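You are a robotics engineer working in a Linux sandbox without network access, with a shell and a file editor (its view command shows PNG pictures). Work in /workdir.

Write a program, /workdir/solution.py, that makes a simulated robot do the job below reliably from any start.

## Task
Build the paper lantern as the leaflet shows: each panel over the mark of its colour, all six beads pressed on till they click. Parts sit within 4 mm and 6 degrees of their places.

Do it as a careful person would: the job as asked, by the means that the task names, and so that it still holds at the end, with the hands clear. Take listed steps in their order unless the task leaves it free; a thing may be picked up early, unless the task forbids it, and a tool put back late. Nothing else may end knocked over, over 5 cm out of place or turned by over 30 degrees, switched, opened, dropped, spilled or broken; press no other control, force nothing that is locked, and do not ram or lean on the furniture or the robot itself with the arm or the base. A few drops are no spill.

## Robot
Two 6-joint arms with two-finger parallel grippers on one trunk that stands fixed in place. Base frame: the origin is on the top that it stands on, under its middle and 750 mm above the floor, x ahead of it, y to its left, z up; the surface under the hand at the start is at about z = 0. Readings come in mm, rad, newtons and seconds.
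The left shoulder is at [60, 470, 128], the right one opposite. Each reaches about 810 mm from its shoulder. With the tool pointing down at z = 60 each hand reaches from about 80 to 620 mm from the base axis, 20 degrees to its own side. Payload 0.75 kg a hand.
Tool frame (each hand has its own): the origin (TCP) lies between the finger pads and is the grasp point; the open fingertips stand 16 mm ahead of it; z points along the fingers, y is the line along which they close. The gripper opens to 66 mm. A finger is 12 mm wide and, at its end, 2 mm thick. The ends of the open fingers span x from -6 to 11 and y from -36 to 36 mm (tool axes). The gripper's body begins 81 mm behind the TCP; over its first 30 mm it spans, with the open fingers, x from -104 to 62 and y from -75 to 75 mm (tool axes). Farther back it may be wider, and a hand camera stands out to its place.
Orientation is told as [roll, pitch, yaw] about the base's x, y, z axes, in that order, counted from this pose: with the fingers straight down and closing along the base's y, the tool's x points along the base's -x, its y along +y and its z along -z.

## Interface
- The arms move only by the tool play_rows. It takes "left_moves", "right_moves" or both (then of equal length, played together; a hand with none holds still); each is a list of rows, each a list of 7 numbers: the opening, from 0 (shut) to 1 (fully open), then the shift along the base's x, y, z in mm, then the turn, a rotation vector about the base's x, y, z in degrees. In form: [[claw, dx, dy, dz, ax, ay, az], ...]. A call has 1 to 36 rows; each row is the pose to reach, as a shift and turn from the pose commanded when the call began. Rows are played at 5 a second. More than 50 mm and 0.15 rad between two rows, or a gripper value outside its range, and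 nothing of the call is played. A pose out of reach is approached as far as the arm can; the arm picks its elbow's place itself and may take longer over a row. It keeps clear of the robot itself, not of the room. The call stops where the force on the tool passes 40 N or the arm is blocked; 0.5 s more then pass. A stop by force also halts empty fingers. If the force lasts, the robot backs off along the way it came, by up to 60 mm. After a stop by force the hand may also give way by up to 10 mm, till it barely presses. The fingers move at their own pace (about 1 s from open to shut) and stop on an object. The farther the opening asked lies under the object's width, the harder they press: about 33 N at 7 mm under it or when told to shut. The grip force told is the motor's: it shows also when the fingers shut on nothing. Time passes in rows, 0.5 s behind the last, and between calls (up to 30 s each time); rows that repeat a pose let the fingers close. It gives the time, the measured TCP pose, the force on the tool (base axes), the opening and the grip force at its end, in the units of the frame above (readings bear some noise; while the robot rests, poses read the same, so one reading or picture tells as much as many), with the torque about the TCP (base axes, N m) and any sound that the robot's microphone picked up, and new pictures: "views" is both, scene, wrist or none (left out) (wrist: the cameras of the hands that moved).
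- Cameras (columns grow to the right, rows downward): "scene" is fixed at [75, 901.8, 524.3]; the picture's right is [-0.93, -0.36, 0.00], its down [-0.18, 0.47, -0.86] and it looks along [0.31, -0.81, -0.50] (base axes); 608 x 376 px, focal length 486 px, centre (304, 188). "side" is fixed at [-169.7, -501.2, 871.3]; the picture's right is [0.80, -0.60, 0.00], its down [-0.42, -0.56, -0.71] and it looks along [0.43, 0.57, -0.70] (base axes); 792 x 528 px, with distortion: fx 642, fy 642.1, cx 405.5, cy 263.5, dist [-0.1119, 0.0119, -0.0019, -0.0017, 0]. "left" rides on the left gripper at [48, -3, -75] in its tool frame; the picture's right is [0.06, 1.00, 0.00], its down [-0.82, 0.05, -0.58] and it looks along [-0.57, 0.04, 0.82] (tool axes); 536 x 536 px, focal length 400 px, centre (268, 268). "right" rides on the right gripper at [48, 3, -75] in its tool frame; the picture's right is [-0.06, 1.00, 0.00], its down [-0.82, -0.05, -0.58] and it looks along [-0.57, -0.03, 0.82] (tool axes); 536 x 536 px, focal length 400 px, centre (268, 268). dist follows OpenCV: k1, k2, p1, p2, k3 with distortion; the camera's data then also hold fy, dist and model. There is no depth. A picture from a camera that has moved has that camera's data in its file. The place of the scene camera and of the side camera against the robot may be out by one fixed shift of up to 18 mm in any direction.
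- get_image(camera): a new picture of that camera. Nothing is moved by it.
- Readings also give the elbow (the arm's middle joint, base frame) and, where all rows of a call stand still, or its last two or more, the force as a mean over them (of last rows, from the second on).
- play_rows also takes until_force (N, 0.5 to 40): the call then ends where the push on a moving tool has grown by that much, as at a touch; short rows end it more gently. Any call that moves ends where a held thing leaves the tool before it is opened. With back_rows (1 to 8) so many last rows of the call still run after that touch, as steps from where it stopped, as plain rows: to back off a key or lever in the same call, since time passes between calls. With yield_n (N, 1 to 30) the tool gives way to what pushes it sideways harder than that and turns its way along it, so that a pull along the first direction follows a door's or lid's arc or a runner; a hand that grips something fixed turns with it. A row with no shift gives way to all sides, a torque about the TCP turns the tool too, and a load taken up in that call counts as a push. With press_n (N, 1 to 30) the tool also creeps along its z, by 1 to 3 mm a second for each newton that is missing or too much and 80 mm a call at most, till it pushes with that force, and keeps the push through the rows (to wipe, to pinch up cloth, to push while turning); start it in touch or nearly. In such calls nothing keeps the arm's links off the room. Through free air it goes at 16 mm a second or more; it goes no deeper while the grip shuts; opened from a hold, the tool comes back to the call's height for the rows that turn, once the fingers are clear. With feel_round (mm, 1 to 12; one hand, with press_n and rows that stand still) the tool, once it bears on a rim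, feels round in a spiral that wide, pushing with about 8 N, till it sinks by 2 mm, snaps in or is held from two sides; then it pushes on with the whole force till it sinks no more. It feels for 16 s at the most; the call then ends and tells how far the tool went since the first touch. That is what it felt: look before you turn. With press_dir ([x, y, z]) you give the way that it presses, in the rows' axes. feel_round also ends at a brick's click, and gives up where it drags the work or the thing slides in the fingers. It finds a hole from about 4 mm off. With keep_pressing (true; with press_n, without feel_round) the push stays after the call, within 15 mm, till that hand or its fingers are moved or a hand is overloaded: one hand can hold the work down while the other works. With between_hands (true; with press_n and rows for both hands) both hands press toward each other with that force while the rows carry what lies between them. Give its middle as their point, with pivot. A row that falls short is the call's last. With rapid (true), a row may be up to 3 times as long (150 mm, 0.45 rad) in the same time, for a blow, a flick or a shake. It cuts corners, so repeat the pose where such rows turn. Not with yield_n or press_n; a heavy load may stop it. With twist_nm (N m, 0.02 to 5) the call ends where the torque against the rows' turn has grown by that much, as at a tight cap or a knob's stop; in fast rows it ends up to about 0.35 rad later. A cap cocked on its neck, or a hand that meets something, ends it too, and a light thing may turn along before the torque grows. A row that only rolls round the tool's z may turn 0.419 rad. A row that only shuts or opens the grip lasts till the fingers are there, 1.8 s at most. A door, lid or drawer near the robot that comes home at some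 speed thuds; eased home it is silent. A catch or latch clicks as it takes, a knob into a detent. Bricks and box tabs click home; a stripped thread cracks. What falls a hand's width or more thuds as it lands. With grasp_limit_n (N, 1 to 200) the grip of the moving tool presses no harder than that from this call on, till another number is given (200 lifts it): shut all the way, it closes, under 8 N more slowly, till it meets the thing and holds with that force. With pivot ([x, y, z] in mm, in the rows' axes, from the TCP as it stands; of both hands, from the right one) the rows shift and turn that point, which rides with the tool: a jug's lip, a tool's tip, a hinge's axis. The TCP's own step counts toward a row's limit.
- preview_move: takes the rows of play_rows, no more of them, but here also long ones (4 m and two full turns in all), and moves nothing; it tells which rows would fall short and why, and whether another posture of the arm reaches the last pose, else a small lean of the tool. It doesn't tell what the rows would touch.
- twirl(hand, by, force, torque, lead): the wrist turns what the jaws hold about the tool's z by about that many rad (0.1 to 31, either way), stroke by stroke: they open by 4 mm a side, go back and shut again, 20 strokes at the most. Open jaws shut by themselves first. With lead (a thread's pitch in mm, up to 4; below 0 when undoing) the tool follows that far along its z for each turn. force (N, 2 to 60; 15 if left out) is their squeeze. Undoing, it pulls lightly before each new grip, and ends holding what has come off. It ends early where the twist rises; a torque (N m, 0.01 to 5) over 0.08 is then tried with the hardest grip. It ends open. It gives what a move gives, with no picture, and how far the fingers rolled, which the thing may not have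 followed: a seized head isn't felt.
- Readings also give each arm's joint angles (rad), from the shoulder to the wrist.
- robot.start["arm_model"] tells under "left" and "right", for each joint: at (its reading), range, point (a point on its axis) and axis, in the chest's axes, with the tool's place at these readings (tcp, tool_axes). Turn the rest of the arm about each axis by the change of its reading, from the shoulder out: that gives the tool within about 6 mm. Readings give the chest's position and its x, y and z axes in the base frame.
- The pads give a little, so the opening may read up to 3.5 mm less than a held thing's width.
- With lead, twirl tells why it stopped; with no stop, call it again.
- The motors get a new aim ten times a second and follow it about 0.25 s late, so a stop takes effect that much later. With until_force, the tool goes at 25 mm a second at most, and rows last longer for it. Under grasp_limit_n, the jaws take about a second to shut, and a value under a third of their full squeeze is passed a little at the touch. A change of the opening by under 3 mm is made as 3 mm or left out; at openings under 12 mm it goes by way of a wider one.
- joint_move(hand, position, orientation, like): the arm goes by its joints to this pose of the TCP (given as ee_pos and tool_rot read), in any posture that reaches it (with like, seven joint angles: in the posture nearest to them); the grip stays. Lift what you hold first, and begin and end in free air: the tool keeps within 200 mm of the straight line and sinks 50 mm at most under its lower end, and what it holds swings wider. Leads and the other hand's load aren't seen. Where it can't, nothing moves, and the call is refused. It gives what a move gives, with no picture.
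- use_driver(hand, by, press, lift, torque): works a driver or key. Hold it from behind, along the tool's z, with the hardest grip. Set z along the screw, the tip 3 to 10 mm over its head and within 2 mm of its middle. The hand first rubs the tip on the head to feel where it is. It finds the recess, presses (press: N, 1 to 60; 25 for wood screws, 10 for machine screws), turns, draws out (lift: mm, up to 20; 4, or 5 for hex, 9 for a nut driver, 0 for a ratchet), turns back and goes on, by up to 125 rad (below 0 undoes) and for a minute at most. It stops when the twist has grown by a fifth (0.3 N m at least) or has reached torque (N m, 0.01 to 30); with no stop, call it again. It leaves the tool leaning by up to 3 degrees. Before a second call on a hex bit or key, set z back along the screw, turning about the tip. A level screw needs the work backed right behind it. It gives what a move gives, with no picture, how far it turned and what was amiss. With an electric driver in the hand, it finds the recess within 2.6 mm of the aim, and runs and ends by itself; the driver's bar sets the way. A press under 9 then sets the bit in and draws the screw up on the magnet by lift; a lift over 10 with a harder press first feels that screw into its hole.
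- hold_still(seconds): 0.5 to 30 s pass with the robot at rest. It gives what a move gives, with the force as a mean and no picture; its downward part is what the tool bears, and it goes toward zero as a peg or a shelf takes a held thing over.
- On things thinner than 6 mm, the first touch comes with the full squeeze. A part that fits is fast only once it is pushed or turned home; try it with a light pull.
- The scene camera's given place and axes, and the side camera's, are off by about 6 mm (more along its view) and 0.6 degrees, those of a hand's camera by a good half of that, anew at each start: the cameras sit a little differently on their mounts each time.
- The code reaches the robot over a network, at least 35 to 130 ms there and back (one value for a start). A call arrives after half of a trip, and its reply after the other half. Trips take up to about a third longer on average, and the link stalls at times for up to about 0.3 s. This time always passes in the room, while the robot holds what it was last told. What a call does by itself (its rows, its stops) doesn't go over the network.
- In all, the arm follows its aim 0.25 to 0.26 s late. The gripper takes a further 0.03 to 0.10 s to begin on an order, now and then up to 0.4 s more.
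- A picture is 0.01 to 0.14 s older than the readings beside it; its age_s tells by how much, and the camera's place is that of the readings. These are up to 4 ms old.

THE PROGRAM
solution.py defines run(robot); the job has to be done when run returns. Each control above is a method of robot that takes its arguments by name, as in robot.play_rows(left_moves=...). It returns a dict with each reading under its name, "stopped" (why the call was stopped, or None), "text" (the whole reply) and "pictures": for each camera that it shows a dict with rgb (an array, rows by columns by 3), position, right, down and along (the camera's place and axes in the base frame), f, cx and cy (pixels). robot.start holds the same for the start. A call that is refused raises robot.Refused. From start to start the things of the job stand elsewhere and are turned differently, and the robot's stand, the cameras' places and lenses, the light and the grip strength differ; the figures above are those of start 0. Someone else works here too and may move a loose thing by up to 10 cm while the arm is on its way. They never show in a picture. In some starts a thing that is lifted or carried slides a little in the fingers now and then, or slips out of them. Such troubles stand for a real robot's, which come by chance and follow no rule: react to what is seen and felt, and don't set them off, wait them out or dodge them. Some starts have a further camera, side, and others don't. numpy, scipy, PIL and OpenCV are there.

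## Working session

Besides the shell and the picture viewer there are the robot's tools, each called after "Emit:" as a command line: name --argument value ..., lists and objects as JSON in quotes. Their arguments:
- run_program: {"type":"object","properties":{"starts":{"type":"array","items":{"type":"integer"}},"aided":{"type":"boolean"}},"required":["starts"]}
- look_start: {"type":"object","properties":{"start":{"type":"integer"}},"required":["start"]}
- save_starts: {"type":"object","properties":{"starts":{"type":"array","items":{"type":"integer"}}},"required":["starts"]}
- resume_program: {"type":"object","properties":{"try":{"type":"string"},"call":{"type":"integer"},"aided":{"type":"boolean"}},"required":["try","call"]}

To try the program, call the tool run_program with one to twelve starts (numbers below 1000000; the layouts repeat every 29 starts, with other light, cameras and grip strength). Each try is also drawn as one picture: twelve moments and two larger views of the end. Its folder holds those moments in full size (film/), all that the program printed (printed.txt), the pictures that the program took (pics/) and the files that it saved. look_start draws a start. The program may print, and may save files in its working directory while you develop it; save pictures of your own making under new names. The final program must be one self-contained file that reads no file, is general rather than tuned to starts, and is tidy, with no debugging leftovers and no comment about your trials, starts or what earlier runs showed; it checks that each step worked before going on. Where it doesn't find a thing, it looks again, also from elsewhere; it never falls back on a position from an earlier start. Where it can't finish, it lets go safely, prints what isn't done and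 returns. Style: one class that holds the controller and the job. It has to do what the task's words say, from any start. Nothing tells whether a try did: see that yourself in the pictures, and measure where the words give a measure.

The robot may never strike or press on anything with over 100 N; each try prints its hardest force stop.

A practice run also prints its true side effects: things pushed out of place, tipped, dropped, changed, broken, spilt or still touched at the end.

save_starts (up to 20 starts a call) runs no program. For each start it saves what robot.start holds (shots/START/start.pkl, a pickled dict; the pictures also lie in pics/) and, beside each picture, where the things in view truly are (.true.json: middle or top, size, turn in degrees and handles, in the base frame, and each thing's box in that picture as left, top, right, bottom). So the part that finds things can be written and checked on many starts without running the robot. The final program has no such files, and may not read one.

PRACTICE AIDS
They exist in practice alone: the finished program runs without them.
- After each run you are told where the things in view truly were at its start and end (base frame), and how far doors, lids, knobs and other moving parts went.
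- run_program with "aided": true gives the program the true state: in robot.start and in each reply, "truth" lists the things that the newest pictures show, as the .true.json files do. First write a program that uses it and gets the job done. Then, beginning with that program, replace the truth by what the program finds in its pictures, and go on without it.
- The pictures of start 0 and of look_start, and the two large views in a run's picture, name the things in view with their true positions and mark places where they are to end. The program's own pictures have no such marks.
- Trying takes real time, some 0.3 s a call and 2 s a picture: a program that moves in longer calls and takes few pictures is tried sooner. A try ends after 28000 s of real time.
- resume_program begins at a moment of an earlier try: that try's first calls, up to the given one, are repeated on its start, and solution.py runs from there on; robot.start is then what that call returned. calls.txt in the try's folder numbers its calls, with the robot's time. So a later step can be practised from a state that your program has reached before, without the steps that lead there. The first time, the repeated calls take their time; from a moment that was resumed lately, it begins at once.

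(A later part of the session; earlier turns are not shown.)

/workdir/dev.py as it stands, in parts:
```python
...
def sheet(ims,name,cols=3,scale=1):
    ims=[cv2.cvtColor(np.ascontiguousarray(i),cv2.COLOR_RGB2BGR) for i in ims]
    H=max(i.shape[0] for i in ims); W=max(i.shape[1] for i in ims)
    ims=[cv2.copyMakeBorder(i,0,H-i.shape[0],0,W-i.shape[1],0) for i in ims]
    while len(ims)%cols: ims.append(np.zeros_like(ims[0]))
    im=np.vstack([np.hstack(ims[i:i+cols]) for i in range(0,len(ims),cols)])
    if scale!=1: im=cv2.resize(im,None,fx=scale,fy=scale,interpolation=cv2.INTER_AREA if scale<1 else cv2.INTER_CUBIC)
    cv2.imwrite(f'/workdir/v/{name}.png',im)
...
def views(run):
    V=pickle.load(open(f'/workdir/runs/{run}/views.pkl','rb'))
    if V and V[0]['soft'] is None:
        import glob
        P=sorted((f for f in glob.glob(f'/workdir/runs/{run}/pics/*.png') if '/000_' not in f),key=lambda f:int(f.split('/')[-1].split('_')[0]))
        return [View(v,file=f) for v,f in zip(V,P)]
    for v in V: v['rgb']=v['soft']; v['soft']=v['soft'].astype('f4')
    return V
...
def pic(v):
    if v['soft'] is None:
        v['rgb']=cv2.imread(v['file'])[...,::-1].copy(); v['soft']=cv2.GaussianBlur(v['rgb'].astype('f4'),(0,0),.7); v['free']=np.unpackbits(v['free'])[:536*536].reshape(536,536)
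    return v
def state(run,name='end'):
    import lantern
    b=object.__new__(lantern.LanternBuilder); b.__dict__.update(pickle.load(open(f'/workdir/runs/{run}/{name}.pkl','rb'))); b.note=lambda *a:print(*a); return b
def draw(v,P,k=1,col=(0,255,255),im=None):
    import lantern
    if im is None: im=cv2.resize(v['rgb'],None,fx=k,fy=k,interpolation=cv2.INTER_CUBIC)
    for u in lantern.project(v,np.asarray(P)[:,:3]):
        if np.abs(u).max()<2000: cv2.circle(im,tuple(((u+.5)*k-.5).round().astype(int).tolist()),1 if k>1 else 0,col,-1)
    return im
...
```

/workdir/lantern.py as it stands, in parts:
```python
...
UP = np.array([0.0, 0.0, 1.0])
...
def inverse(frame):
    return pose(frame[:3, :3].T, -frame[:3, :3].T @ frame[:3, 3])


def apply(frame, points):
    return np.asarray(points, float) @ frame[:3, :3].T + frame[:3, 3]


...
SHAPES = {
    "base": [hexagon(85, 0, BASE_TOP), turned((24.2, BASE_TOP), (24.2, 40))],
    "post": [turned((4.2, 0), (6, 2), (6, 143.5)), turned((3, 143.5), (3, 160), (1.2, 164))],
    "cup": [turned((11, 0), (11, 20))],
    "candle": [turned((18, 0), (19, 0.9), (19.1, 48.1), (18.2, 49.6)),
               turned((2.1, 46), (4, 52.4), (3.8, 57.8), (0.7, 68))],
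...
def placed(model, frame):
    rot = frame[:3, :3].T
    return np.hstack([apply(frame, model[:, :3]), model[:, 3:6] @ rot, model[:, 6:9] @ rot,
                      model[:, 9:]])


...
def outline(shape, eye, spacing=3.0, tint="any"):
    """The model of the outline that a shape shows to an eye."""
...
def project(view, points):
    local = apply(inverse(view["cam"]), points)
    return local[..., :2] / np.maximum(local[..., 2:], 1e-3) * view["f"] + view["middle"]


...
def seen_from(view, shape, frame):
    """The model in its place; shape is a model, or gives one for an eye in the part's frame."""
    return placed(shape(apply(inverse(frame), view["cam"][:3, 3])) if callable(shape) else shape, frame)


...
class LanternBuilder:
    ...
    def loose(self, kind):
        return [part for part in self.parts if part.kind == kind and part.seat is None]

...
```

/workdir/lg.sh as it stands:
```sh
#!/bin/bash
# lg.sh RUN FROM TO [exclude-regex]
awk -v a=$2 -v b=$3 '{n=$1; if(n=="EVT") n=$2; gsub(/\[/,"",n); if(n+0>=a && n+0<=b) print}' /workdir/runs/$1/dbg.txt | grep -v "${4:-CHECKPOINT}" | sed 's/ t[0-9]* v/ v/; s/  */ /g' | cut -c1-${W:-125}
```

Emit:
run_program --starts '[139,141,142]' --aided true

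```text
start 139: the program ran to its end; ended at 1214 s after 829 calls; force stops 2, the hardest at 44 N; side effects: none; picture: runs/042_start139/film.png
truly, at the start (base frame, mm): lantern base middle [271.0, 240.0, 20.0], turned -99.0 degrees; bamboo post middle [470.0, 555.0, 90.0], turned -90.0 degrees; bamboo post middle [470.0, 480.0, 90.0], turned -90.0 degrees; bamboo post middle [470.0, 405.0, 90.0], turned -90.0 degrees; bamboo post middle [410.0, 555.0, 90.0], turned -90.0 degrees; bamboo post middle [410.0, 480.0, 90.0], turned -90.0 degrees; bamboo post middle [410.0, 405.0, 90.0], turned -90.0 degrees; battery candle middle [201.0, 615.0, 34.0], turned 85.0 degrees; lantern roof middle [233.0, -39.0, 30.0], turned 0.0 degrees; red lantern panel middle [475.0, -13.0, 84.0], turned -86.0 degrees; yellow lantern panel middle [429.0, -17.0, 84.0], turned -86.0 degrees; green lantern panel middle [383.0, -20.0, 84.0], turned -86.0 degrees; red lantern panel middle [436.0, -106.0, 84.0], turned -86.0 degrees; yellow lantern panel middle [390.0, -110.0, 84.0], turned -86.0 degrees; green lantern panel middle [482.0, -103.0, 84.0], turned -86.0 degrees; gold bead middle [287.0, 463.0, 18.0], turned -155.0 degrees
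truly, at the end (base frame, mm): lantern base middle [231.0, 238.0, 20.0], turned -82.0 degrees; bamboo post middle [155.0, 269.0, 90.0], turned -132.0 degrees; bamboo post middle [166.0, 187.0, 90.0], turned -152.0 degrees; bamboo post middle [242.0, 157.0, 90.0], turned -131.0 degrees; bamboo post middle [219.0, 319.0, 90.0], turned -133.0 degrees; bamboo post middle [295.0, 288.0, 90.0], turned -111.0 degrees; bamboo post middle [307.0, 207.0, 90.0], turned -111.0 degrees; battery candle middle [231.0, 238.0, 66.0], turned -28.0 degrees; lantern roof middle [230.0, 238.0, 174.0], turned 37.0 degrees; red lantern panel middle [358.0, 645.0, 4.0], turned 108.0 degrees; yellow lantern panel middle [429.0, -17.0, 84.0], turned -86.0 degrees; green lantern panel middle [383.0, -20.0, 84.0], turned -86.0 degrees; red lantern panel middle [301.0, 247.0, 100.0], turned -82.0 degrees; yellow lantern panel middle [390.0, -110.0, 84.0], turned -86.0 degrees; green lantern panel middle [481.0, -103.0, 84.0], turned -86.0 degrees; gold bead middle [295.0, 287.0, 170.0], turned -172.0 degrees
Trouble 636 the lantern is not where it was
Trouble 649 the lantern is not where it was
Trouble 674 the panel does not enter the roof
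Trouble 719 the panel does not enter the base
Trouble 724 the lantern is not where it was
Trouble 758 the panel does not enter the base
Trouble 788 the panel does not enter the base
Trouble 819 the panel does not enter the base
Not done: the panels

start 141: the program ran to its end; ended at 1220 s after 665 calls; force stops 0; side effects: none; picture: runs/042_start141/film.png
truly, at the start (base frame, mm): lantern base middle [225.0, 229.0, 20.0], turned -168.0 degrees; bamboo post middle [470.0, 555.0, 90.0], turned -90.0 degrees; bamboo post middle [470.0, 480.0, 90.0], turned -90.0 degrees; bamboo post middle [470.0, 405.0, 90.0], turned -90.0 degrees; bamboo post middle [410.0, 555.0, 90.0], turned -90.0 degrees; bamboo post middle [410.0, 480.0, 90.0], turned -90.0 degrees; bamboo post middle [410.0, 405.0, 90.0], turned -90.0 degrees; battery candle middle [254.0, 614.0, 37.0], turned 103.0 degrees; lantern roof middle [225.0, -105.0, 30.0], turned 31.0 degrees; red lantern panel middle [462.0, 1.0, 84.0], turned -84.0 degrees; yellow lantern panel middle [416.0, -3.0, 84.0], turned -84.0 degrees; green lantern panel middle [370.0, -8.0, 84.0], turned -84.0 degrees; red lantern panel middle [425.0, -93.0, 84.0], turned -84.0 degrees; yellow lantern panel middle [379.0, -97.0, 84.0], turned -84.0 degrees; green lantern panel middle [471.0, -88.0, 84.0], turned -84.0 degrees; gold bead middle [312.0, 615.0, 10.0], turned -71.0 degrees
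truly, at the end (base frame, mm): lantern base middle [225.0, 229.0, 20.0], turned -168.0 degrees; bamboo post middle [169.0, 289.0, 90.0], turned -158.0 degrees; bamboo post middle [144.0, 211.0, 90.0], turned -168.0 degrees; bamboo post middle [199.0, 150.0, 90.0], turned -157.0 degrees; bamboo post middle [250.0, 307.0, 90.0], turned -138.0 degrees; bamboo post middle [305.0, 246.0, 90.0], turned -138.0 degrees; bamboo post middle [279.0, 168.0, 90.0], turned -118.0 degrees; battery candle middle [226.0, 229.0, 66.0], turned -3.0 degrees; lantern roof middle [224.0, 228.0, 174.0], turned 72.0 degrees; red lantern panel middle [210.0, 298.0, 100.0], turned 12.0 degrees; yellow lantern panel middle [156.0, 250.0, 100.0], turned -108.0 degrees; green lantern panel middle [172.0, 181.0, 100.0], turned -48.0 degrees; red lantern panel middle [239.0, 160.0, 100.0], turned 12.0 degrees; yellow lantern panel middle [292.0, 207.0, 100.0], turned -108.0 degrees; green lantern panel middle [276.0, 276.0, 100.0], turned -48.0 degrees; gold bead middle [169.0, 289.0, 170.0], turned -163.0 degrees
Trouble 505 no clear way
The lantern is built.

start 142: the program ran to its end; ended at 1225 s after 652 calls; force stops 0; side effects: none; picture: runs/042_start142/film.png
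truly, at the start (base frame, mm): lantern base middle [301.0, 185.0, 20.0], turned -94.0 degrees; bamboo post middle [470.0, 505.0, 90.0], turned -90.0 degrees; bamboo post middle [470.0, 430.0, 90.0], turned -90.0 degrees; bamboo post middle [470.0, 355.0, 90.0], turned -90.0 degrees; bamboo post middle [410.0, 505.0, 90.0], turned -90.0 degrees; bamboo post middle [410.0, 430.0, 90.0], turned -90.0 degrees; bamboo post middle [410.0, 355.0, 90.0], turned -90.0 degrees; battery candle middle [219.0, 511.0, 42.0], turned 3.0 degrees; lantern roof middle [194.0, -111.0, 30.0], turned -129.0 degrees; red lantern panel middle [470.0, -48.0, 84.0], turned -85.0 degrees; yellow lantern panel middle [424.0, -52.0, 84.0], turned -85.0 degrees; green lantern panel middle [378.0, -56.0, 84.0], turned -85.0 degrees; red lantern panel middle [432.0, -142.0, 84.0], turned -85.0 degrees; yellow lantern panel middle [386.0, -146.0, 84.0], turned -85.0 degrees; green lantern panel middle [477.0, -138.0, 84.0], turned -85.0 degrees; gold bead middle [203.0, 346.0, 18.0], turned 167.0 degrees
truly, at the end (base frame, mm): lantern base middle [301.0, 185.0, 20.0], turned -94.0 degrees; bamboo post middle [233.0, 231.0, 90.0], turned -144.0 degrees; bamboo post middle [227.0, 149.0, 90.0], turned -147.0 degrees; bamboo post middle [296.0, 103.0, 90.0], turned -144.0 degrees; bamboo post middle [307.0, 266.0, 90.0], turned -125.0 degrees; bamboo post middle [375.0, 220.0, 90.0], turned -124.0 degrees; bamboo post middle [369.0, 138.0, 90.0], turned -124.0 degrees; battery candle middle [301.0, 184.0, 66.0], turned -166.0 degrees; lantern roof middle [301.0, 185.0, 174.0], turned -94.0 degrees; red lantern panel middle [230.0, 189.0, 100.0], turned -94.0 degrees; yellow lantern panel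 middle [341.0, 244.0, 100.0], turned -34.0 degrees; green lantern panel middle [332.0, 121.0, 100.0], turned 26.0 degrees; red lantern panel middle [372.0, 180.0, 100.0], turned -94.0 degrees; yellow lantern panel middle [261.0, 126.0, 100.0], turned -34.0 degrees; green lantern panel middle [270.0, 249.0, 100.0], turned 25.0 degrees; gold bead middle [369.0, 137.0, 170.0], turned 134.0 degrees
The lantern is built.
```

```bash
cd /workdir; ls -dlt --time-style=full-iso runs/04* | head -8 | cut -c30-; for r in runs/04[12]_*; do echo $r; grep TROUBLE $r/dbg.txt | cut -c1-150; done
```

```text
 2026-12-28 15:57:00.227209000 +0000 runs/042_start139
 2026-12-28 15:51:06.115224903 +0000 runs/042_start141
 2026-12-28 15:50:34.515226322 +0000 runs/042_start142
 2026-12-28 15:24:40.675296103 +0000 runs/041_start120
 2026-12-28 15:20:03.423308555 +0000 runs/041_start129
 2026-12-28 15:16:55.843316979 +0000 runs/041_start125
 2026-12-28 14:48:35.639393333 +0000 runs/040_start103
runs/041_start120
[448 t686 v102] TROUBLE no room to take the bead take:1377 < rearrange:1559 < take_upright:1570 < set_bead:1638 < build:1815
[507 t722 v110] TROUBLE no room to take the bead take:1377 < rearrange:1559 < take_upright:1570 < set_bead:1638 < build:1815
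[556 t808 v126] TROUBLE the bead is not where it was take_upright:1566 < set_bead:1638 < build:1815
[573 t836 v134] TROUBLE the bead is not where it was take_upright:1566 < set_bead:1638 < build:1815
[635 t871 v142] TROUBLE no room to take the bead take:1377 < rearrange:1559 < take_upright:1570 < set_bead:1638 < build:1815
[657 t910 v151] TROUBLE no room to take the bead take:1377 < rearrange:1559 < take_upright:1570 < set_bead:1638 < build:1815
[729 t945 v159] TROUBLE no room to take the bead take:1377 < rearrange:1559 < take_upright:1570 < set_bead:1638 < build:1815
runs/041_start125
[314 t532 v82] TROUBLE the bead is not where it was take:1384 < take_upright:1569 < set_bead:1638 < build:1815
runs/041_start129
[167 t272 v43] TROUBLE no clear way travel:947 < go:953 < put:1447 < set_candle:1611 < build:1815
[171 t278 v43] TROUBLE no clear way travel:947 < go:953 < put:1447 < set_candle:1611 < build:1815
[218 t376 v56] TROUBLE the fingers missed the roof close_on:1397 < take:1386 < set_roof:1622 < build:1815
[250 t442 v67] TROUBLE the roof has slipped out of the fingers send:920 < follow:933 < slide:960 < take:1387 < set_roof:1622 < build:1815
[352 t638 v100] TROUBLE the bead is not where it was take:1384 < take_upright:1569 < set_bead:1638 < build:1815
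runs/042_start139
[636 t876 v123] TROUBLE the lantern is not where it was register:1414 < aim:1425 < insert_panel:1752 < set_panel:1676 < build:1815
[649 t896 v128] TROUBLE the lantern is not where it was register:1414 < aim:1425 < insert_panel:1752 < set_panel:1676 < build:1815
[674 t937 v135] TROUBLE the panel does not enter the roof insert_panel:1759 < set_panel:1676 < build:1815
[719 t1015 v142] TROUBLE the panel does not enter the base insert_panel:1768 < set_panel:1676 < build:1815
[724 t1018 v144] TROUBLE the lantern is not where it was register:1414 < aim:1425 < insert_panel:1752 < set_panel:1676 < build:1815
[758 t1085 v147] TROUBLE the panel does not enter the base insert_panel:1768 < set_panel:1676 < build:1815
[788 t1139 v149] TROUBLE the panel does not enter the base insert_panel:1768 < set_panel:1676 < build:1815
[819 t1192 v151] TROUBLE the panel does not enter the base insert_panel:1768 < set_panel:1676 < build:1815
runs/042_start141
[505 t860 v118] TROUBLE no clear way travel:947 < go:953 < hand_over:1712 < set_panel:1675 < build:1815
runs/042_start142
```

```bash
cd /workdir; grep CHECKPOINT runs/042_start139/dbg.txt | tail -12 | tr '\n' ' ' | sed 's/CHECKPOINT//g'; echo; W=150 ./lg.sh 042_start139 595 700 'CHECKPOINT\|plan ' | head -75
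```

```text
[536 t677 v104]  s13 [573 t742 v112]  s14 [604 t807 v117]  s15 [636 t876 v123]  t636 [649 t896 v128]  t649 [674 t937 v135]  t674 [719 t1015 v142]  t719 [724 t1018 v144]  t724 [758 t1085 v147]  t758 [788 t1139 v149]  t788 [819 t1192 v151]  t819 [829 t1214 v152]  end 
[596 v116] fit roof 1 share 0.52 good 78 [-0. 0. 0.1] [-1.2 -1. 0.2]
[596 v116] fit roof 1 share 0.57 good 116 [-0. -0. 0.3] [ 0.4 1.1 -0.1]
[596 v116] locate check_hold panel 2 share 0.48 good 110 [-0.7 0.3 -0.8] [-0.2 -2.2 0.3]
[596 v116] hold panel [ 0.5 -0.8 0.7] [-1.1 0.2 0.2] open 10.8
[598 v116] settle 0.36 in 2
[599 v116] glide True [ 2.8 21.8 155.2] [-3.1, 3.2, -4.0] open 10.8
[600 v116] glide True [ -0.9 18.4 156. ] [0.8, -0.8, 1.9] open 10.8
[601 v116] glide True [ -0.2 18.2 157.3] [0.8, -0.5, 2.4] open 10.8
[602 v116] grip left 26.0 -> 25.8 0.0
[604 v117] locate verify panel 1 share 0.64 good 48 [-0.2 0.5 0.4] [-0.9 0.5 -0.4]
[606 v117] grip left 66.0 -> 65.8 0.1
[608 v118] locate take panel 1 share 0.52 good 41 [0.2 0.3 0.4] [-0.2 0.8 0. ]
[612 v118] settle 0.65 in 4
[613 v118] slide lag [-0.2 0.3 1. ] [-6.5, -4.8, -1.5] open 25.8
[614 v118] grip right 0 -> 10.8 32.5
[618 v119] locate hand_over panel 1 share 0.50 good 49 [0.5 0.2 0.2] [-1. 4.9 2. ]
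[619 v119] settle 0.64 in 1
[620 v119] slide lag [0.4 0.6 0.1] [0.8, -0.7, 1.9] open 25.8
[621 v119] grip left 0 -> 10.8 33.2
[622 v119] grip right 26.0 -> 25.8 0.0
[628 v121] fit roof 1 share 0.68 good 99 [0. 0. 0.1] [ 0.7 0.9 -0.1]
[628 v121] fit roof 1 share 0.62 good 109 [-0. -0. 0.2] [ 0.6 1. -0.3]
[628 v121] locate check_hold panel 2 share 0.55 good 86 [ 0.8 0.3 -0.4] [-1.1 -0.7 -1.4]
[628 v121] hold panel [0.5 0.7 0.3] [-3.2 -0.4 1.9] open 10.8
[631 v121] settle 0.91 in 3
[632 v121] glide False [ 3.3 27.4 164.2] [-3.6, 9.7, 11.7] open 11.5
[636 v123] fit roof 1 share 0.07 good 9 [ 0. -0. -0.] [-0.3 0.9 -0.1]
[636 v123] TROUBLE the lantern is not where it was register:1414 < aim:1425 < insert_panel:1752 < set_panel:1676 < build:1815
[638 v124] NO ROOF
[640 v125] NO ROOF
[642 v126] NO ROOF
[644 v126] grip right 66.0 -> 65.8 0.0
[649 v128] fit roof 1 share 0.07 good 12 [0. 0. 0.] [-1.5 0.1 -0. ]
[649 v128] TROUBLE the lantern is not where it was register:1414 < aim:1425 < insert_panel:1752 < set_panel:1676 < build:1815
[657 v131] fit roof 1 share 0.68 good 103 [ 0. -0. -0.3] [-0.4 -0.8 0.1]
[657 v131] fit roof 1 share 0.56 good 136 [-0. 0. 0.1] [ 0.1 0.1 -0.4]
[657 v131] locate check_hold panel 2 share 0.29 good 55 [-2.2 0.9 0.1] [-1.7 -8.7 6.8]
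[657 v131] hold panel [ 0.9 -2.1 -0.4] [-5.9 0. -3.9] open 10.8
[659 v131] settle 0.55 in 2
EVT 660 917.7 None ['heard: pop']
[660 v131] glide False [ 1.6 32.4 168.5] [-2.9, 10.8, 21.1] open 10.9
EVT 661 918.9 None ['heard: snap']
[664 v133] fit roof 1 share 0.69 good 113 [ 0. 0. -0.3] [ 0.4 0.1 -0.3]
[664 v133] fit roof 1 share 0.52 good 122 [-0. 0. 0.2] [ 0.4 0.3 -0.2]
[664 v133] locate check_hold panel 2 share 0.36 good 62 [-1.9 -0.5 0. ] [ 1.8 -1.9 3.1]
[664 v133] hold panel [-0.5 -2. 0.1] [ 1.4 0.3 -2.8] open 10.8
[666 v133] settle 0.49 in 2
EVT 667 927.6 None ['heard: pop']
[667 v133] glide False [ 2. 31.5 166.6] [-2.6, 11.8, 20.3] open 10.8
[671 v135] fit roof 1 share 0.70 good 117 [ 0. -0. 0.1] [0.5 0. 0.4]
[671 v135] fit roof 1 share 0.52 good 121 [-0. -0. 0.2] [-0.1 -0. -0.4]
[671 v135] locate check_hold panel 2 share 0.29 good 51 [-1.4 -0.4 -0.1] [ 1.6 -5.6 2.1]
[671 v135] hold panel [-0.3 -1.5 0.3] [-3.5 0.2 -0.2] open 10.8
[672 v135] settle 0.21 in 1
[673 v135] glide False [ 1.3 36.1 163.7] [-1.0, 10.9, 20.3] open 10.9
[674 v135] TROUBLE the panel does not enter the roof insert_panel:1759 < set_panel:1676 < build:1815
[682 v138] fit roof 1 share 0.67 good 120 [ 0. -0. -0.1] [-0.7 -0.9 0. ]
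[682 v138] fit roof 1 share 0.52 good 127 [-0. -0. 0.2] [ 0. 0.1 -0.3]
[682 v138] locate check_hold panel 2 share 0.22 good 47 [-2. 0.5 0.4] [-0.6 -5.5 1.7]
[682 v138] hold panel [ 0.5 -2. -0.5] [-1.4 -0.3 -0.3] open 10.8
[684 v138] settle 0.85 in 2
[685 v138] glide False [ 2.3 36.3 161.6] [-1.6, 10.7, 15.6] open 10.9
[689 v140] fit roof 1 share 0.66 good 123 [ 0. -0. -0.1] [-0. 0.2 -0. ]
[689 v140] fit roof 1 share 0.50 good 118 [-0. -0. 0.2] [ 0.1 0.1 -0.3]
[689 v140] locate check_hold panel 2 share 0.27 good 51 [-1.3 0.1 0. ] [ 0.1 -5.7 1.3]
[689 v140] hold panel [ 0.1 -1.3 -0. ] [-3.5 -0.1 0.1] open 10.8
[690 v140] settle 0.80 in 1
[691 v140] glide False [ 1.8 39.2 158.6] [-2.3, 10.9, 14.6] open 10.9
[695 v142] fit roof 1 share 0.69 good 134 [0. 0. 0.2] [-0.1 -1. 0. ]
[695 v142] fit roof 1 share 0.50 good 119 [-0. 0. 0.3] [-0. 0.3 -0.4]
[695 v142] locate check_hold panel 2 share 0.27 good 52 [-1.5 -0.3 0.7] [ 1.7 -2.3 2.3]
[695 v142] hold panel [-0.4 -1.6 -0.6] [ 0.1 -0.1 -1.4] open 10.8
[698 v142] settle 0.32 in 3
[699 v142] glide True [ 2.5 35.4 150.3] [-1.7, 6.8, 5.9] open 10.8
[700 v142] glide True [ 0.3 31. 147.5] [0.5, 0.1, 3.9] open 10.8
```

```bash
cd /workdir; cat > t25.py <<'E'
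from dev import *
from lantern import *
run=sys.argv[1]; V=views(run); ims=[]
for i in map(int,sys.argv[2:]):
    v=pic(V[i]); im=v['rgb'].copy()
    for k,F in v['held']:
        if k in SHAPES: im=draw(v,placed(outline(SHAPES[k],apply(inverse(F),v['cam'][:3,3]),4),F),im=im)
    cv2.putText(im,f"{i} c{v['call']} {v['hand']}",(5,20),0,.7,(255,255,0),2); ims.append(im)
    T=[t for t in v['truth'] or [] if t['name'] in('lantern base','lantern roof')]
    print(i,[(t['centre'],t['yaw'],t.get('tilt')) for t in T])
sheet(ims,'a',3,.8)
E
python3 t25.py 042_start139 119 120 121 122 129 130; sed -n '631,636p' runs/042_start139/calls.txt | tr '\n' ';'
```

```text
119 [([270.0, 240.0, 20.0], -99.0, 0), ([270.0, 240.0, 174.0], 22.0, 0)]
120 [([270.0, 240.0, 20.0], -99.0, 0), ([270.0, 240.0, 174.0], 22.0, 0)]
121 [([260.0, 239.0, 20.0], -91.0, 0), ([259.0, 239.0, 174.0], 30.0, 0)]
122 [([260.0, 239.0, 20.0], -91.0, 0), ([259.0, 239.0, 174.0], 30.0, 0)]
129 [([260.0, 239.0, 20.0], -91.0, 0), ([259.0, 239.0, 174.0], 30.0, 0)]
130 [([260.0, 239.0, 20.0], -91.0, 0), ([259.0, 239.0, 174.0], 30.0, 0)]
631 869.0 s play_rows;632 873.0 s play_rows;633 874.4 s play_rows;634 876.0 s play_rows;635 876.0 s get_image;636 876.1 s get_image;
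```

View /workdir/v/a.png

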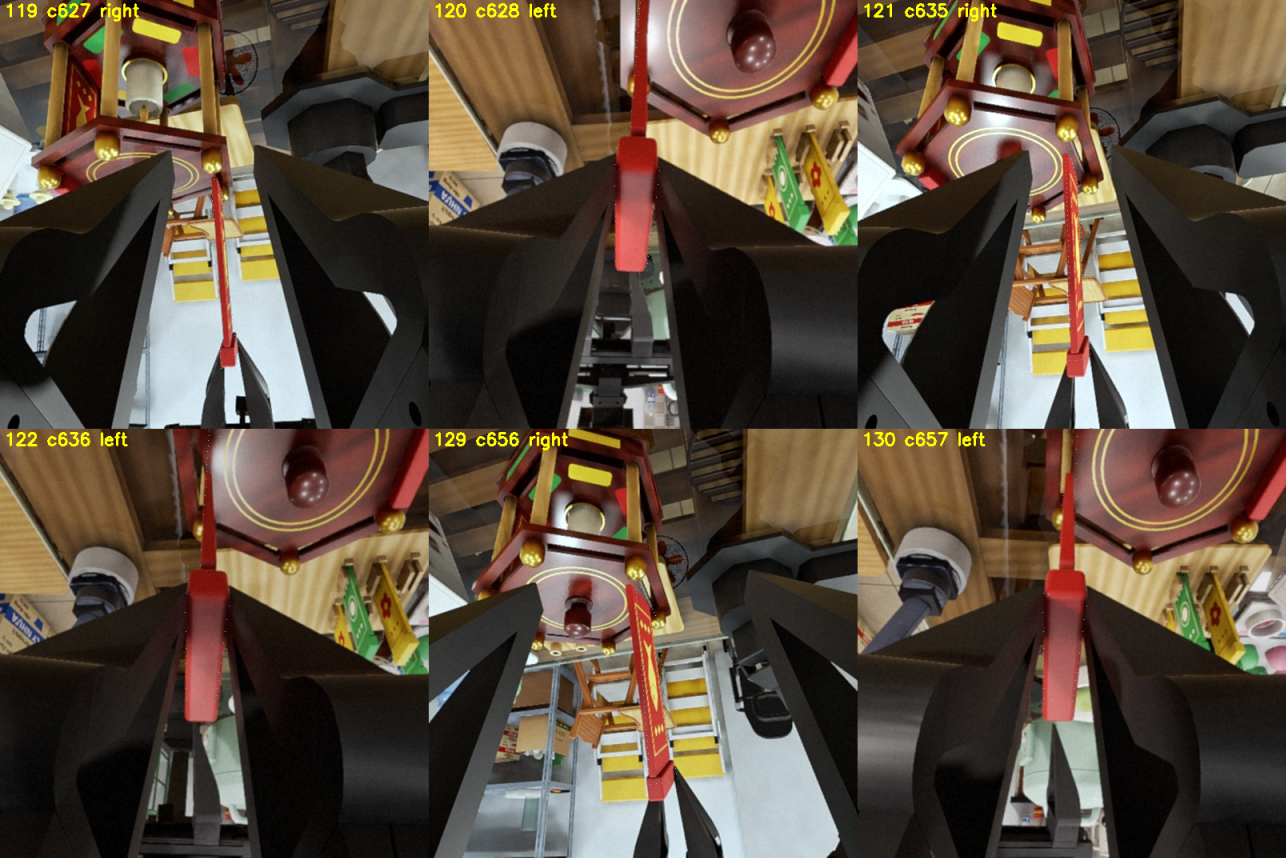

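```bash
cd /workdir; W=130 ./lg.sh 042_start139 700 760 'CHECKPOINT\|plan \|  fit' | head -42; echo; W=130 ./lg.sh 041_start129 160 262 'CHECKPOINT\|  fit' | grep -v "settle\|verify" | head -40
```

```text
[700 v142] glide True [ 0.3 31. 147.5] [0.5, 0.1, 3.9] open 10.8
[701 v142] glide False [ 2. 27.5 158. ] [-0.4, 0.7, 24.0] open 10.8
[702 v142] glide True [ -1.6 31.4 145.6] [-1.1, 3.2, -2.6] open 10.8
[703 v142] glide False [ 2. 24.7 158. ] [-0.2, -0.2, 23.7] open 10.8
[704 v142] glide True [ -0.6 29. 147.4] [-1.6, 4.0, -2.3] open 10.8
[705 v142] glide False [ 0.9 28.7 158. ] [-0.4, 0.3, 25.2] open 10.8
[706 v142] glide True [ -1.4 34.3 144.6] [-0.1, 2.2, -2.8] open 10.8
[707 v142] glide False [ -1.1 27.6 158.3] [0.0, 0.1, 23.9] open 10.8
[708 v142] glide True [ -4.4 32.1 145.5] [-0.8, 2.5, -2.4] open 10.8
[709 v142] glide False [ 3.5 26.5 157.6] [0.1, 1.1, 24.8] open 10.8
[710 v142] glide True [ 2. 30.9 146.1] [-0.8, 4.5, -2.2] open 10.8
[711 v142] glide False [ 1.8 22.4 158.1] [0.2, -1.2, 23.1] open 10.8
[712 v142] glide True [ -0.7 27. 147.2] [-0.5, 3.2, -4.0] open 10.8
[713 v142] glide False [ 1.6 30.8 157.5] [-0.4, 0.9, 23.9] open 10.8
[714 v142] glide True [ -1. 36.3 144.5] [-0.6, 2.9, -2.8] open 10.8
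[715 v142] glide False [ -0.7 25. 158. ] [-0.3, -0.7, 23.0] open 10.8
[716 v142] glide True [ -5. 29.4 145.8] [-1.0, 2.4, -3.1] open 10.8
[717 v142] glide False [ 3.8 27.9 157.6] [1.1, -0.3, 24.4] open 10.8
[718 v142] glide True [ 2.4 33. 145.9] [-0.4, 2.6, -2.1] open 10.8
[719 v142] glide True [ 0.9 41.2 142.6] [-0.4, 3.4, -4.8] open 10.8
[719 v142] TROUBLE the panel does not enter the base insert_panel:1768 < set_panel:1676 < build:1815
[724 v144] TROUBLE the lantern is not where it was register:1414 < aim:1425 < insert_panel:1752 < set_panel:1676 < build:1815
[732 v147] locate check_hold panel 2 share 0.14 good 41 [-0.4 -1.3 -0.2] [ 2.4 -1.6 2.3]
[732 v147] hold panel [-1. -0.8 0.5] [-1.3 -1.3 -1.6] open 10.8
[737 v147] settle 1.12 in 5
[738 v147] glide True [ -7.5 35. 144.2] [0.6, 3.5, -3.3] open 10.8
[739 v147] glide False [ -2.8 26.2 157.8] [0.6, -2.7, 26.2] open 10.8
EVT 740 1050.2 stopped in row 8 (left hand): the force on the tool passed its limit at 44 N (the readings are from after the stop)
[740 v147] glide False [ -3.6 21.9 173.1] [-1.3, 1.2, 2.4] open 10.8
EVT 741 1051.7 None ['stops so far: 1, the hardest at 44 N']
[741 v147] glide False [ -3.4 26.3 155.6] [-0.7, 1.9, 17.4] open 10.8
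EVT 742 1053.9 stopped in row 8 (left hand): the force on the tool passed its limit at 43 N (the readings are from after the stop)
[742 v147] glide False [ -2.3 18.4 172. ] [-0.6, -0.4, 3.7] open 10.8
EVT 743 1055.4 None ['stops so far: 2, the hardest at 44 N']
[743 v147] glide False [ -3.9 25.9 154.9] [-1.0, 1.4, 17.7] open 10.8
EVT 744 1057.4 None ['stops so far: 2, the hardest at 44 N']
[744 v147] glide False [ -1.6 21.9 168.2] [0.3, -1.2, 37.2] open 10.9
EVT 745 1059.2 None ['stops so far: 2, the hardest at 44 N']
[745 v147] glide True [ -4.6 29.2 150.5] [-1.0, 3.0, 5.8] open 10.8
EVT 746 1061.2 None ['heard: pop', 'stops so far: 2, the hardest at 44 N']
[746 v147] glide False [ -6.3 25.5 153.9] [-0.2, -2.8, 16.9] open 10.8
EVT 747 1062.5 None ['heard: snap', 'stops so far: 2, the hardest at 44 N']

[162 v43] slide lag [ 0.1 -0.5 0.3] [1.1, -0.8, 2.9] open 53.5
[163 v43] grip left 0 -> 36.4 32.5
[167 v43] TROUBLE no clear way travel:947 < go:953 < put:1447 < set_candle:1611 < build:1815
[171 v43] TROUBLE no clear way travel:947 < go:953 < put:1447 < set_candle:1611 < build:1815
[178 v44] locate check_hold candle 1 share 0.63 good 65 [ 0.4 -0.1 0.1] [-0.3 0.9 -0.1]
[178 v44] hold candle [-0.3 0.4 -0.1] [-0.9 -0.2 0.2] open 36.4
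[182 v44] slide lag [-0.1 0. 0.6] [-1.9, -0.3, 5.0] open 36.4
[183 v44] slide lag [ 0.5 -0.9 2.5] [-1.9, 1.3, 8.1] open 36.4
[184 v44] grip left 54.0 -> 53.5 0.1
[188 v45] grip left 66.0 -> 65.5 0.1
[210 v55] plan left roof [186. -90. 8.] score 9.0 lean 10 cpu 0.4
[210 v55] plan right roof [186. -90. 8.] score -3.7 lean 50 cpu 1.4
[212 v56] locate take roof 1 share 0.66 good 143 [-0.2 -0.1 -0.1] [-0.1 -0.5 -0.1]
[216 v56] slide lag [-0.2 -0.5 6.2] [0.1, -1.1, 2.9] open 47.6
[217 v56] grip left 48.0 -> 47.6 0.1
[218 v56] TROUBLE the fingers missed the roof close_on:1397 < take:1386 < set_roof:1622 < build:1815
[221 v56] grip left 66.0 -> 65.5 0.1
[243 v66] plan left roof [186. -90. 8.] score 9.0 lean 10 cpu 0.4
[243 v66] plan right roof [186. -90. 8.] score -3.7 lean 50 cpu 1.3
[245 v67] locate take roof 1 share 0.70 good 155 [-0.2 -0.1 -0. ] [-0.5 -0.4 0. ]
[248 v67] slide lag [ 0.8 -0.1 1.3] [0.8, -1.0, 0.3] open 47.6
[249 v67] grip left 0 -> 24.8 32.5
EVT 250 441.8 stopped in row 6 (left hand): the held thing left the tool; the commanded pose is now the measured one ['stopped in 
[250 v67] TROUBLE the roof has slipped out of the fingers send:920 < follow:933 < slide:960 < take:1387 < set_roof:1622 < build:18
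[253 v67] grip left 66.0 -> 66.1 0.1
```

```bash
cd /workdir; for r in runs/03[46]_* runs/04[12]_*; do echo -n "${r:5} "; grep "heard" $r/dbg.txt | sed "s/EVT \([0-9]*\).*heard: \([a-z, ]*\).*/\1\2/" | tr '\n' ' '; echo; done; W=130 ./lg.sh 041_start120 380 830 'CHECKPOINT\|  fit' | grep "identify\|plan\|TROUB" | head -50
```

```text
034_start12 252snap 293snap 329snap 733snap 778snap 828snap 
034_start17 275snap 373snap 440snap 477snap 556snap 646snap 
034_start5 362snap 393snap 434snap 592snap 667snap 720snap 
034_start8 443snap 539snap 612snap 646snap 721snap 797snap 
036_start103 256snap 293snap 382snap 417snap 503snap 534snap 759pop 760snap 
041_start120 271snap 310snap 358snap 401snap 540snap 859snap 
041_start125 255snap 290snap 349snap 383snap 415snap 488snap 
041_start129 334snap 399snap 431snap 475snap 506snap 559snap 
042_start139 340snap 370snap 408snap 446snap 517snap 563snap 660pop 661snap 667pop 746pop 747snap 748pop 749snap 750pop 751snap 752pop 825thud 
042_start141 251snap 281snap 335snap 373snap 413snap 450snap 
042_start142 271snap 305snap 337snap 374snap 408snap 441snap 
[384 v94] plan left bead [256. 459. 8.] score -1.7 lean 0 cpu 1.0
[444 v102] identify bead True [176. 463.8 3. ] tilt 85
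[444 v102] plan left bead [176. 464. 3.] score -inf lean False cpu 0.9
[448 v102] plan left bead [176. 464. 3.] score -inf lean False cpu 2.6
[448 v102] TROUBLE no room to take the bead take:1377 < rearrange:1559 < take_upright:1570 < set_bead:1638 < build:1815
[493 v110] identify bead True [190.4 465.6 7.3] tilt 111
[493 v110] plan left bead [190. 466. 7.] score -inf lean False cpu 0.5
[507 v110] plan left bead [190. 466. 7.] score -inf lean False cpu 1.8
[507 v110] TROUBLE no room to take the bead take:1377 < rearrange:1559 < take_upright:1570 < set_bead:1638 < build:1815
[525 v118] identify bead True [369.1 473.7 8. ] tilt 0
[525 v118] plan left bead [369. 474. 8.] score -1.6 lean 0 cpu 1.7
[556 v126] identify bead False [226.1 166.7 5. ] tilt 0
[556 v126] TROUBLE the bead is not where it was take_upright:1566 < set_bead:1638 < build:1815
[573 v134] identify bead False [358. 182.2 5. ] tilt 0
[573 v134] TROUBLE the bead is not where it was take_upright:1566 < set_bead:1638 < build:1815
[629 v142] identify bead True [191. 466.2 2.1] tilt 80
[629 v142] plan left bead [191. 466. 2.] score -inf lean False cpu 1.1
[635 v142] plan left bead [191. 466. 2.] score -inf lean False cpu 2.6
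[635 v142] TROUBLE no room to take the bead take:1377 < rearrange:1559 < take_upright:1570 < set_bead:1638 < build:1815
[657 v151] identify bead True [566.4 160.3 26.3] tilt 122
[657 v151] plan left bead [566. 160. 26.] score -inf lean False cpu 0.2
[657 v151] plan left bead [566. 160. 26.] score -inf lean False cpu 1.1
[657 v151] TROUBLE no room to take the bead take:1377 < rearrange:1559 < take_upright:1570 < set_bead:1638 < build:1815
[713 v159] identify bead True [191.3 465.6 3.3] tilt 84
[713 v159] plan left bead [191. 466. 3.] score -inf lean False cpu 1.0
[729 v159] plan left bead [191. 466. 3.] score -inf lean False cpu 2.9
[729 v159] TROUBLE no room to take the bead take:1377 < rearrange:1559 < take_upright:1570 < set_bead:1638 < build:1815
[765 v167] identify bead True [191.1 465.7 5.1] tilt 83
[769 v167] plan left bead [191. 466. 5.] score -inf lean False cpu 0.8
[805 v167] plan left bead [191. 466. 5.] score -21.6 lean 112 cpu 3.0
[826 v172] identify bead True [321.1 288.5 16.2] tilt 87
[826 v172] plan left bead [321. 288. 16.] score -7.5 lean 50 cpu 2.3
```

```bash
cd /workdir; cat > solution.py <<'E'
import numpy as np
def run(robot):
    u=np.array([-154,93,0])/180
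    r=robot.preview_move(left_moves=[[.5,*(u*k),0,0,0] for k in (20,60,100,140,100,60,20)]); print(r['text']); print(r.keys())
    r=robot.preview_move(left_moves=[[.5,*(u*k),0,-25,0] for k in (20,60,100,140)]); print(r['text'])
E
```

```text
(no output)
```

Emit:
resume_program --try "035_start103" --call 328

```text
start 103: the program ran to its end; ended at 547 s after 2 calls; force stops 0; side effects: none; picture: runs/043_start103/film.png
truly, at the start (base frame, mm): lantern base middle [279.0, 170.0, 20.0], turned -97.0 degrees; bamboo post middle [458.0, 486.0, 90.0], turned -92.0 degrees; bamboo post middle [456.0, 411.0, 90.0], turned -92.0 degrees; bamboo post middle [454.0, 336.0, 90.0], turned -92.0 degrees; bamboo post middle [398.0, 488.0, 90.0], turned -92.0 degrees; bamboo post middle [396.0, 413.0, 90.0], turned -92.0 degrees; bamboo post middle [394.0, 338.0, 90.0], turned -92.0 degrees; battery candle middle [256.0, 463.0, 42.0], turned 17.0 degrees; lantern roof middle [252.0, -74.0, 30.0], turned 100.0 degrees; red lantern panel middle [483.0, -39.0, 84.0], turned -90.0 degrees; yellow lantern panel middle [437.0, -39.0, 84.0], turned -90.0 degrees; green lantern panel middle [391.0, -39.0, 84.0], turned -90.0 degrees; red lantern panel middle [437.0, -129.0, 84.0], turned -90.0 degrees; yellow lantern panel middle [391.0, -129.0, 84.0], turned -90.0 degrees; green lantern panel middle [483.0, -129.0, 84.0], turned -90.0 degrees; gold bead middle [262.0, 382.0, 18.0], turned -116.0 degrees
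truly, at the end (base frame, mm): lantern base middle [279.0, 170.0, 20.0], turned -97.0 degrees; bamboo post middle [213.0, 219.0, 90.0], turned -145.0 degrees; bamboo post middle [204.0, 138.0, 90.0], turned -144.0 degrees; bamboo post middle [270.0, 89.0, 90.0], turned -145.0 degrees; bamboo post middle [289.0, 252.0, 90.0], turned -127.0 degrees; bamboo post middle [354.0, 203.0, 90.0], turned -113.0 degrees; bamboo post middle [345.0, 121.0, 90.0], turned -128.0 degrees; battery candle middle [278.0, 171.0, 66.0], turned -33.0 degrees; lantern roof middle [279.0, 171.0, 174.0], turned 143.0 degrees; red lantern panel middle [484.0, -39.0, 84.0], turned -90.0 degrees; yellow lantern panel middle [438.0, -39.0, 84.0], turned -90.0 degrees; green lantern panel middle [392.0, -39.0, 84.0], turned -90.0 degrees; red lantern panel middle [437.0, -129.0, 84.0], turned -90.0 degrees; yellow lantern panel middle [391.0, -129.0, 84.0], turned -90.0 degrees; green lantern panel middle [483.0, -129.0, 84.0], turned -90.0 degrees; gold bead middle [271.0, 89.0, 170.0], turned -161.0 degrees
left hand would fall short: row 2, 3, 4, 5, 6 (row 2: the arm would meet the robot's body; short by 10.0 mm and 0.0 rad; another posture of the arm reaches the last pose)
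dict_keys(['stopped', 'text', 'left hand would fall short', 'pictures'])
left hand would fall short: row 2, 3, 4 (row 2: the arm would meet the robot's body; short by 9.0 mm and 0.0 rad; no clear posture reaches the last pose from here)
```

```bash
cd /workdir; cat > t26.py <<'E'
from dev import *
from lantern import *
run='041_start120'; V=views(run); ims=[]
for n,t in ((102,'t448'),(142,'t635')):
    b=state(run,t); p=min(b.loose('bead'),key=lambda p:abs(p.frame[0,3]-185)+abs(p.frame[1,3]-465))
    print(apply(p.frame,9*UP),p.frame[:3,2],b.board.frame[:3,3])
    for i in range(n-3,n):
        v=pic(V[i]); im=draw(v,seen_from(v,bead_model,p.frame)[::2],k=3); u=(project(v,apply(p.frame,9*UP))*3).astype(int)
        im=cv2.copyMakeBorder(im,200,200,200,200,0)[u[1]:u[1]+400,u[0]:u[0]+400]; ims.append(im); print(v['cam'][:3,3].round(),[t['centre'] for t in v['truth'] if 'bead' in t['name']])
sheet(ims,'a',3,.9)
E
python3 t26.py; W=130 ./lg.sh 036_start103 748 764 'CHECKPOINT\|  fit' | tail -12;  W=130 ./lg.sh 041_start120 805 822 'CHECKPOINT\|  fit'
```

```text
[184.87 464.71   3.85] [0.99 0.1  0.09] [351.97 381.9   -0.  ]
[194. 459. 170.] [[363.0, 473.0, 18.0]]
[179. 465. 204.] [[363.0, 473.0, 18.0]]
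[185. 455. 205.] [[363.0, 473.0, 18.0]]
[182.27 464.6    3.66] [-0.97 -0.17  0.18] [350.84 379.84  -0.07]
[189. 456. 206.] [[249.0, 148.0, 170.0]]
[176. 469. 205.] [[249.0, 148.0, 170.0]]
[180. 450. 204.] [[249.0, 148.0, 170.0]]
[753 v139] locate check_hold panel 2 share 0.72 good 200 [ 0.6 -0.5 0.6] [ 4. 3.6 -1.6]
[753 v139] hold panel [-0.5 -0.7 -0.4] [-2.8 0.7 2.7] open 10.9
[756 v139] settle 0.48 in 3
[757 v139] glide True [-22.3 -10.7 161.4] [0.9, -4.6, 3.3] open 10.9
[758 v139] glide True [-13. -12.1 159.7] [-0.7, 2.7, 5.6] open 10.9
EVT 759 1225.8 None ['heard: pop']
[759 v139] glide False [-13.5 -14. 168. ] [-5.2, 2.7, 16.7] open 10.9
EVT 760 1227.2 None ['heard: snap']
[760 v139] glide True [-14.7 -12.7 163.1] [0.5, -0.4, -2.7] open 10.9
[761 v139] glide True [-10.6 -11.7 162.4] [-2.1, 2.5, 6.2] open 10.9
[762 v139] grip left 26.0 -> 25.8 0.0
[764 v140] locate verify panel 1 share 0.59 good 46 [-0.2 0.3 0.1] [ 0.4 -0.4 0.5]
[805 v167] plan left bead [191. 466. 5.] score -21.6 lean 112 cpu 3.0
[808 v168] locate take bead 1 share 0.48 good 31 [ 0. 0. -0.] [-0.7 -0.2 -0.1]
[810 v168] settle 0.43 in 2
[811 v168] slide lag [-0.3 -0.6 -0.2] [0.4, 0.1, 1.8] open 26.6
[812 v168] grip left 0 -> 16.8 32.7
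[816 v169] locate check_hold bead 1 share 0.49 good 18 [ 0. -0.1 -0.3] [ 0.1 -0.3 -0.2]
[816 v169] hold bead [-0.2 0.1 0.2] [-0.7 -0.8 0.4] open 16.8
[817 v169] settle 1.92 in 1
[818 v169] slide lag [-0.7 -0.4 -0.3] [1.5, 0.0, 3.2] open 16.8
[819 v169] grip left 27.0 -> 26.9 0.2
```

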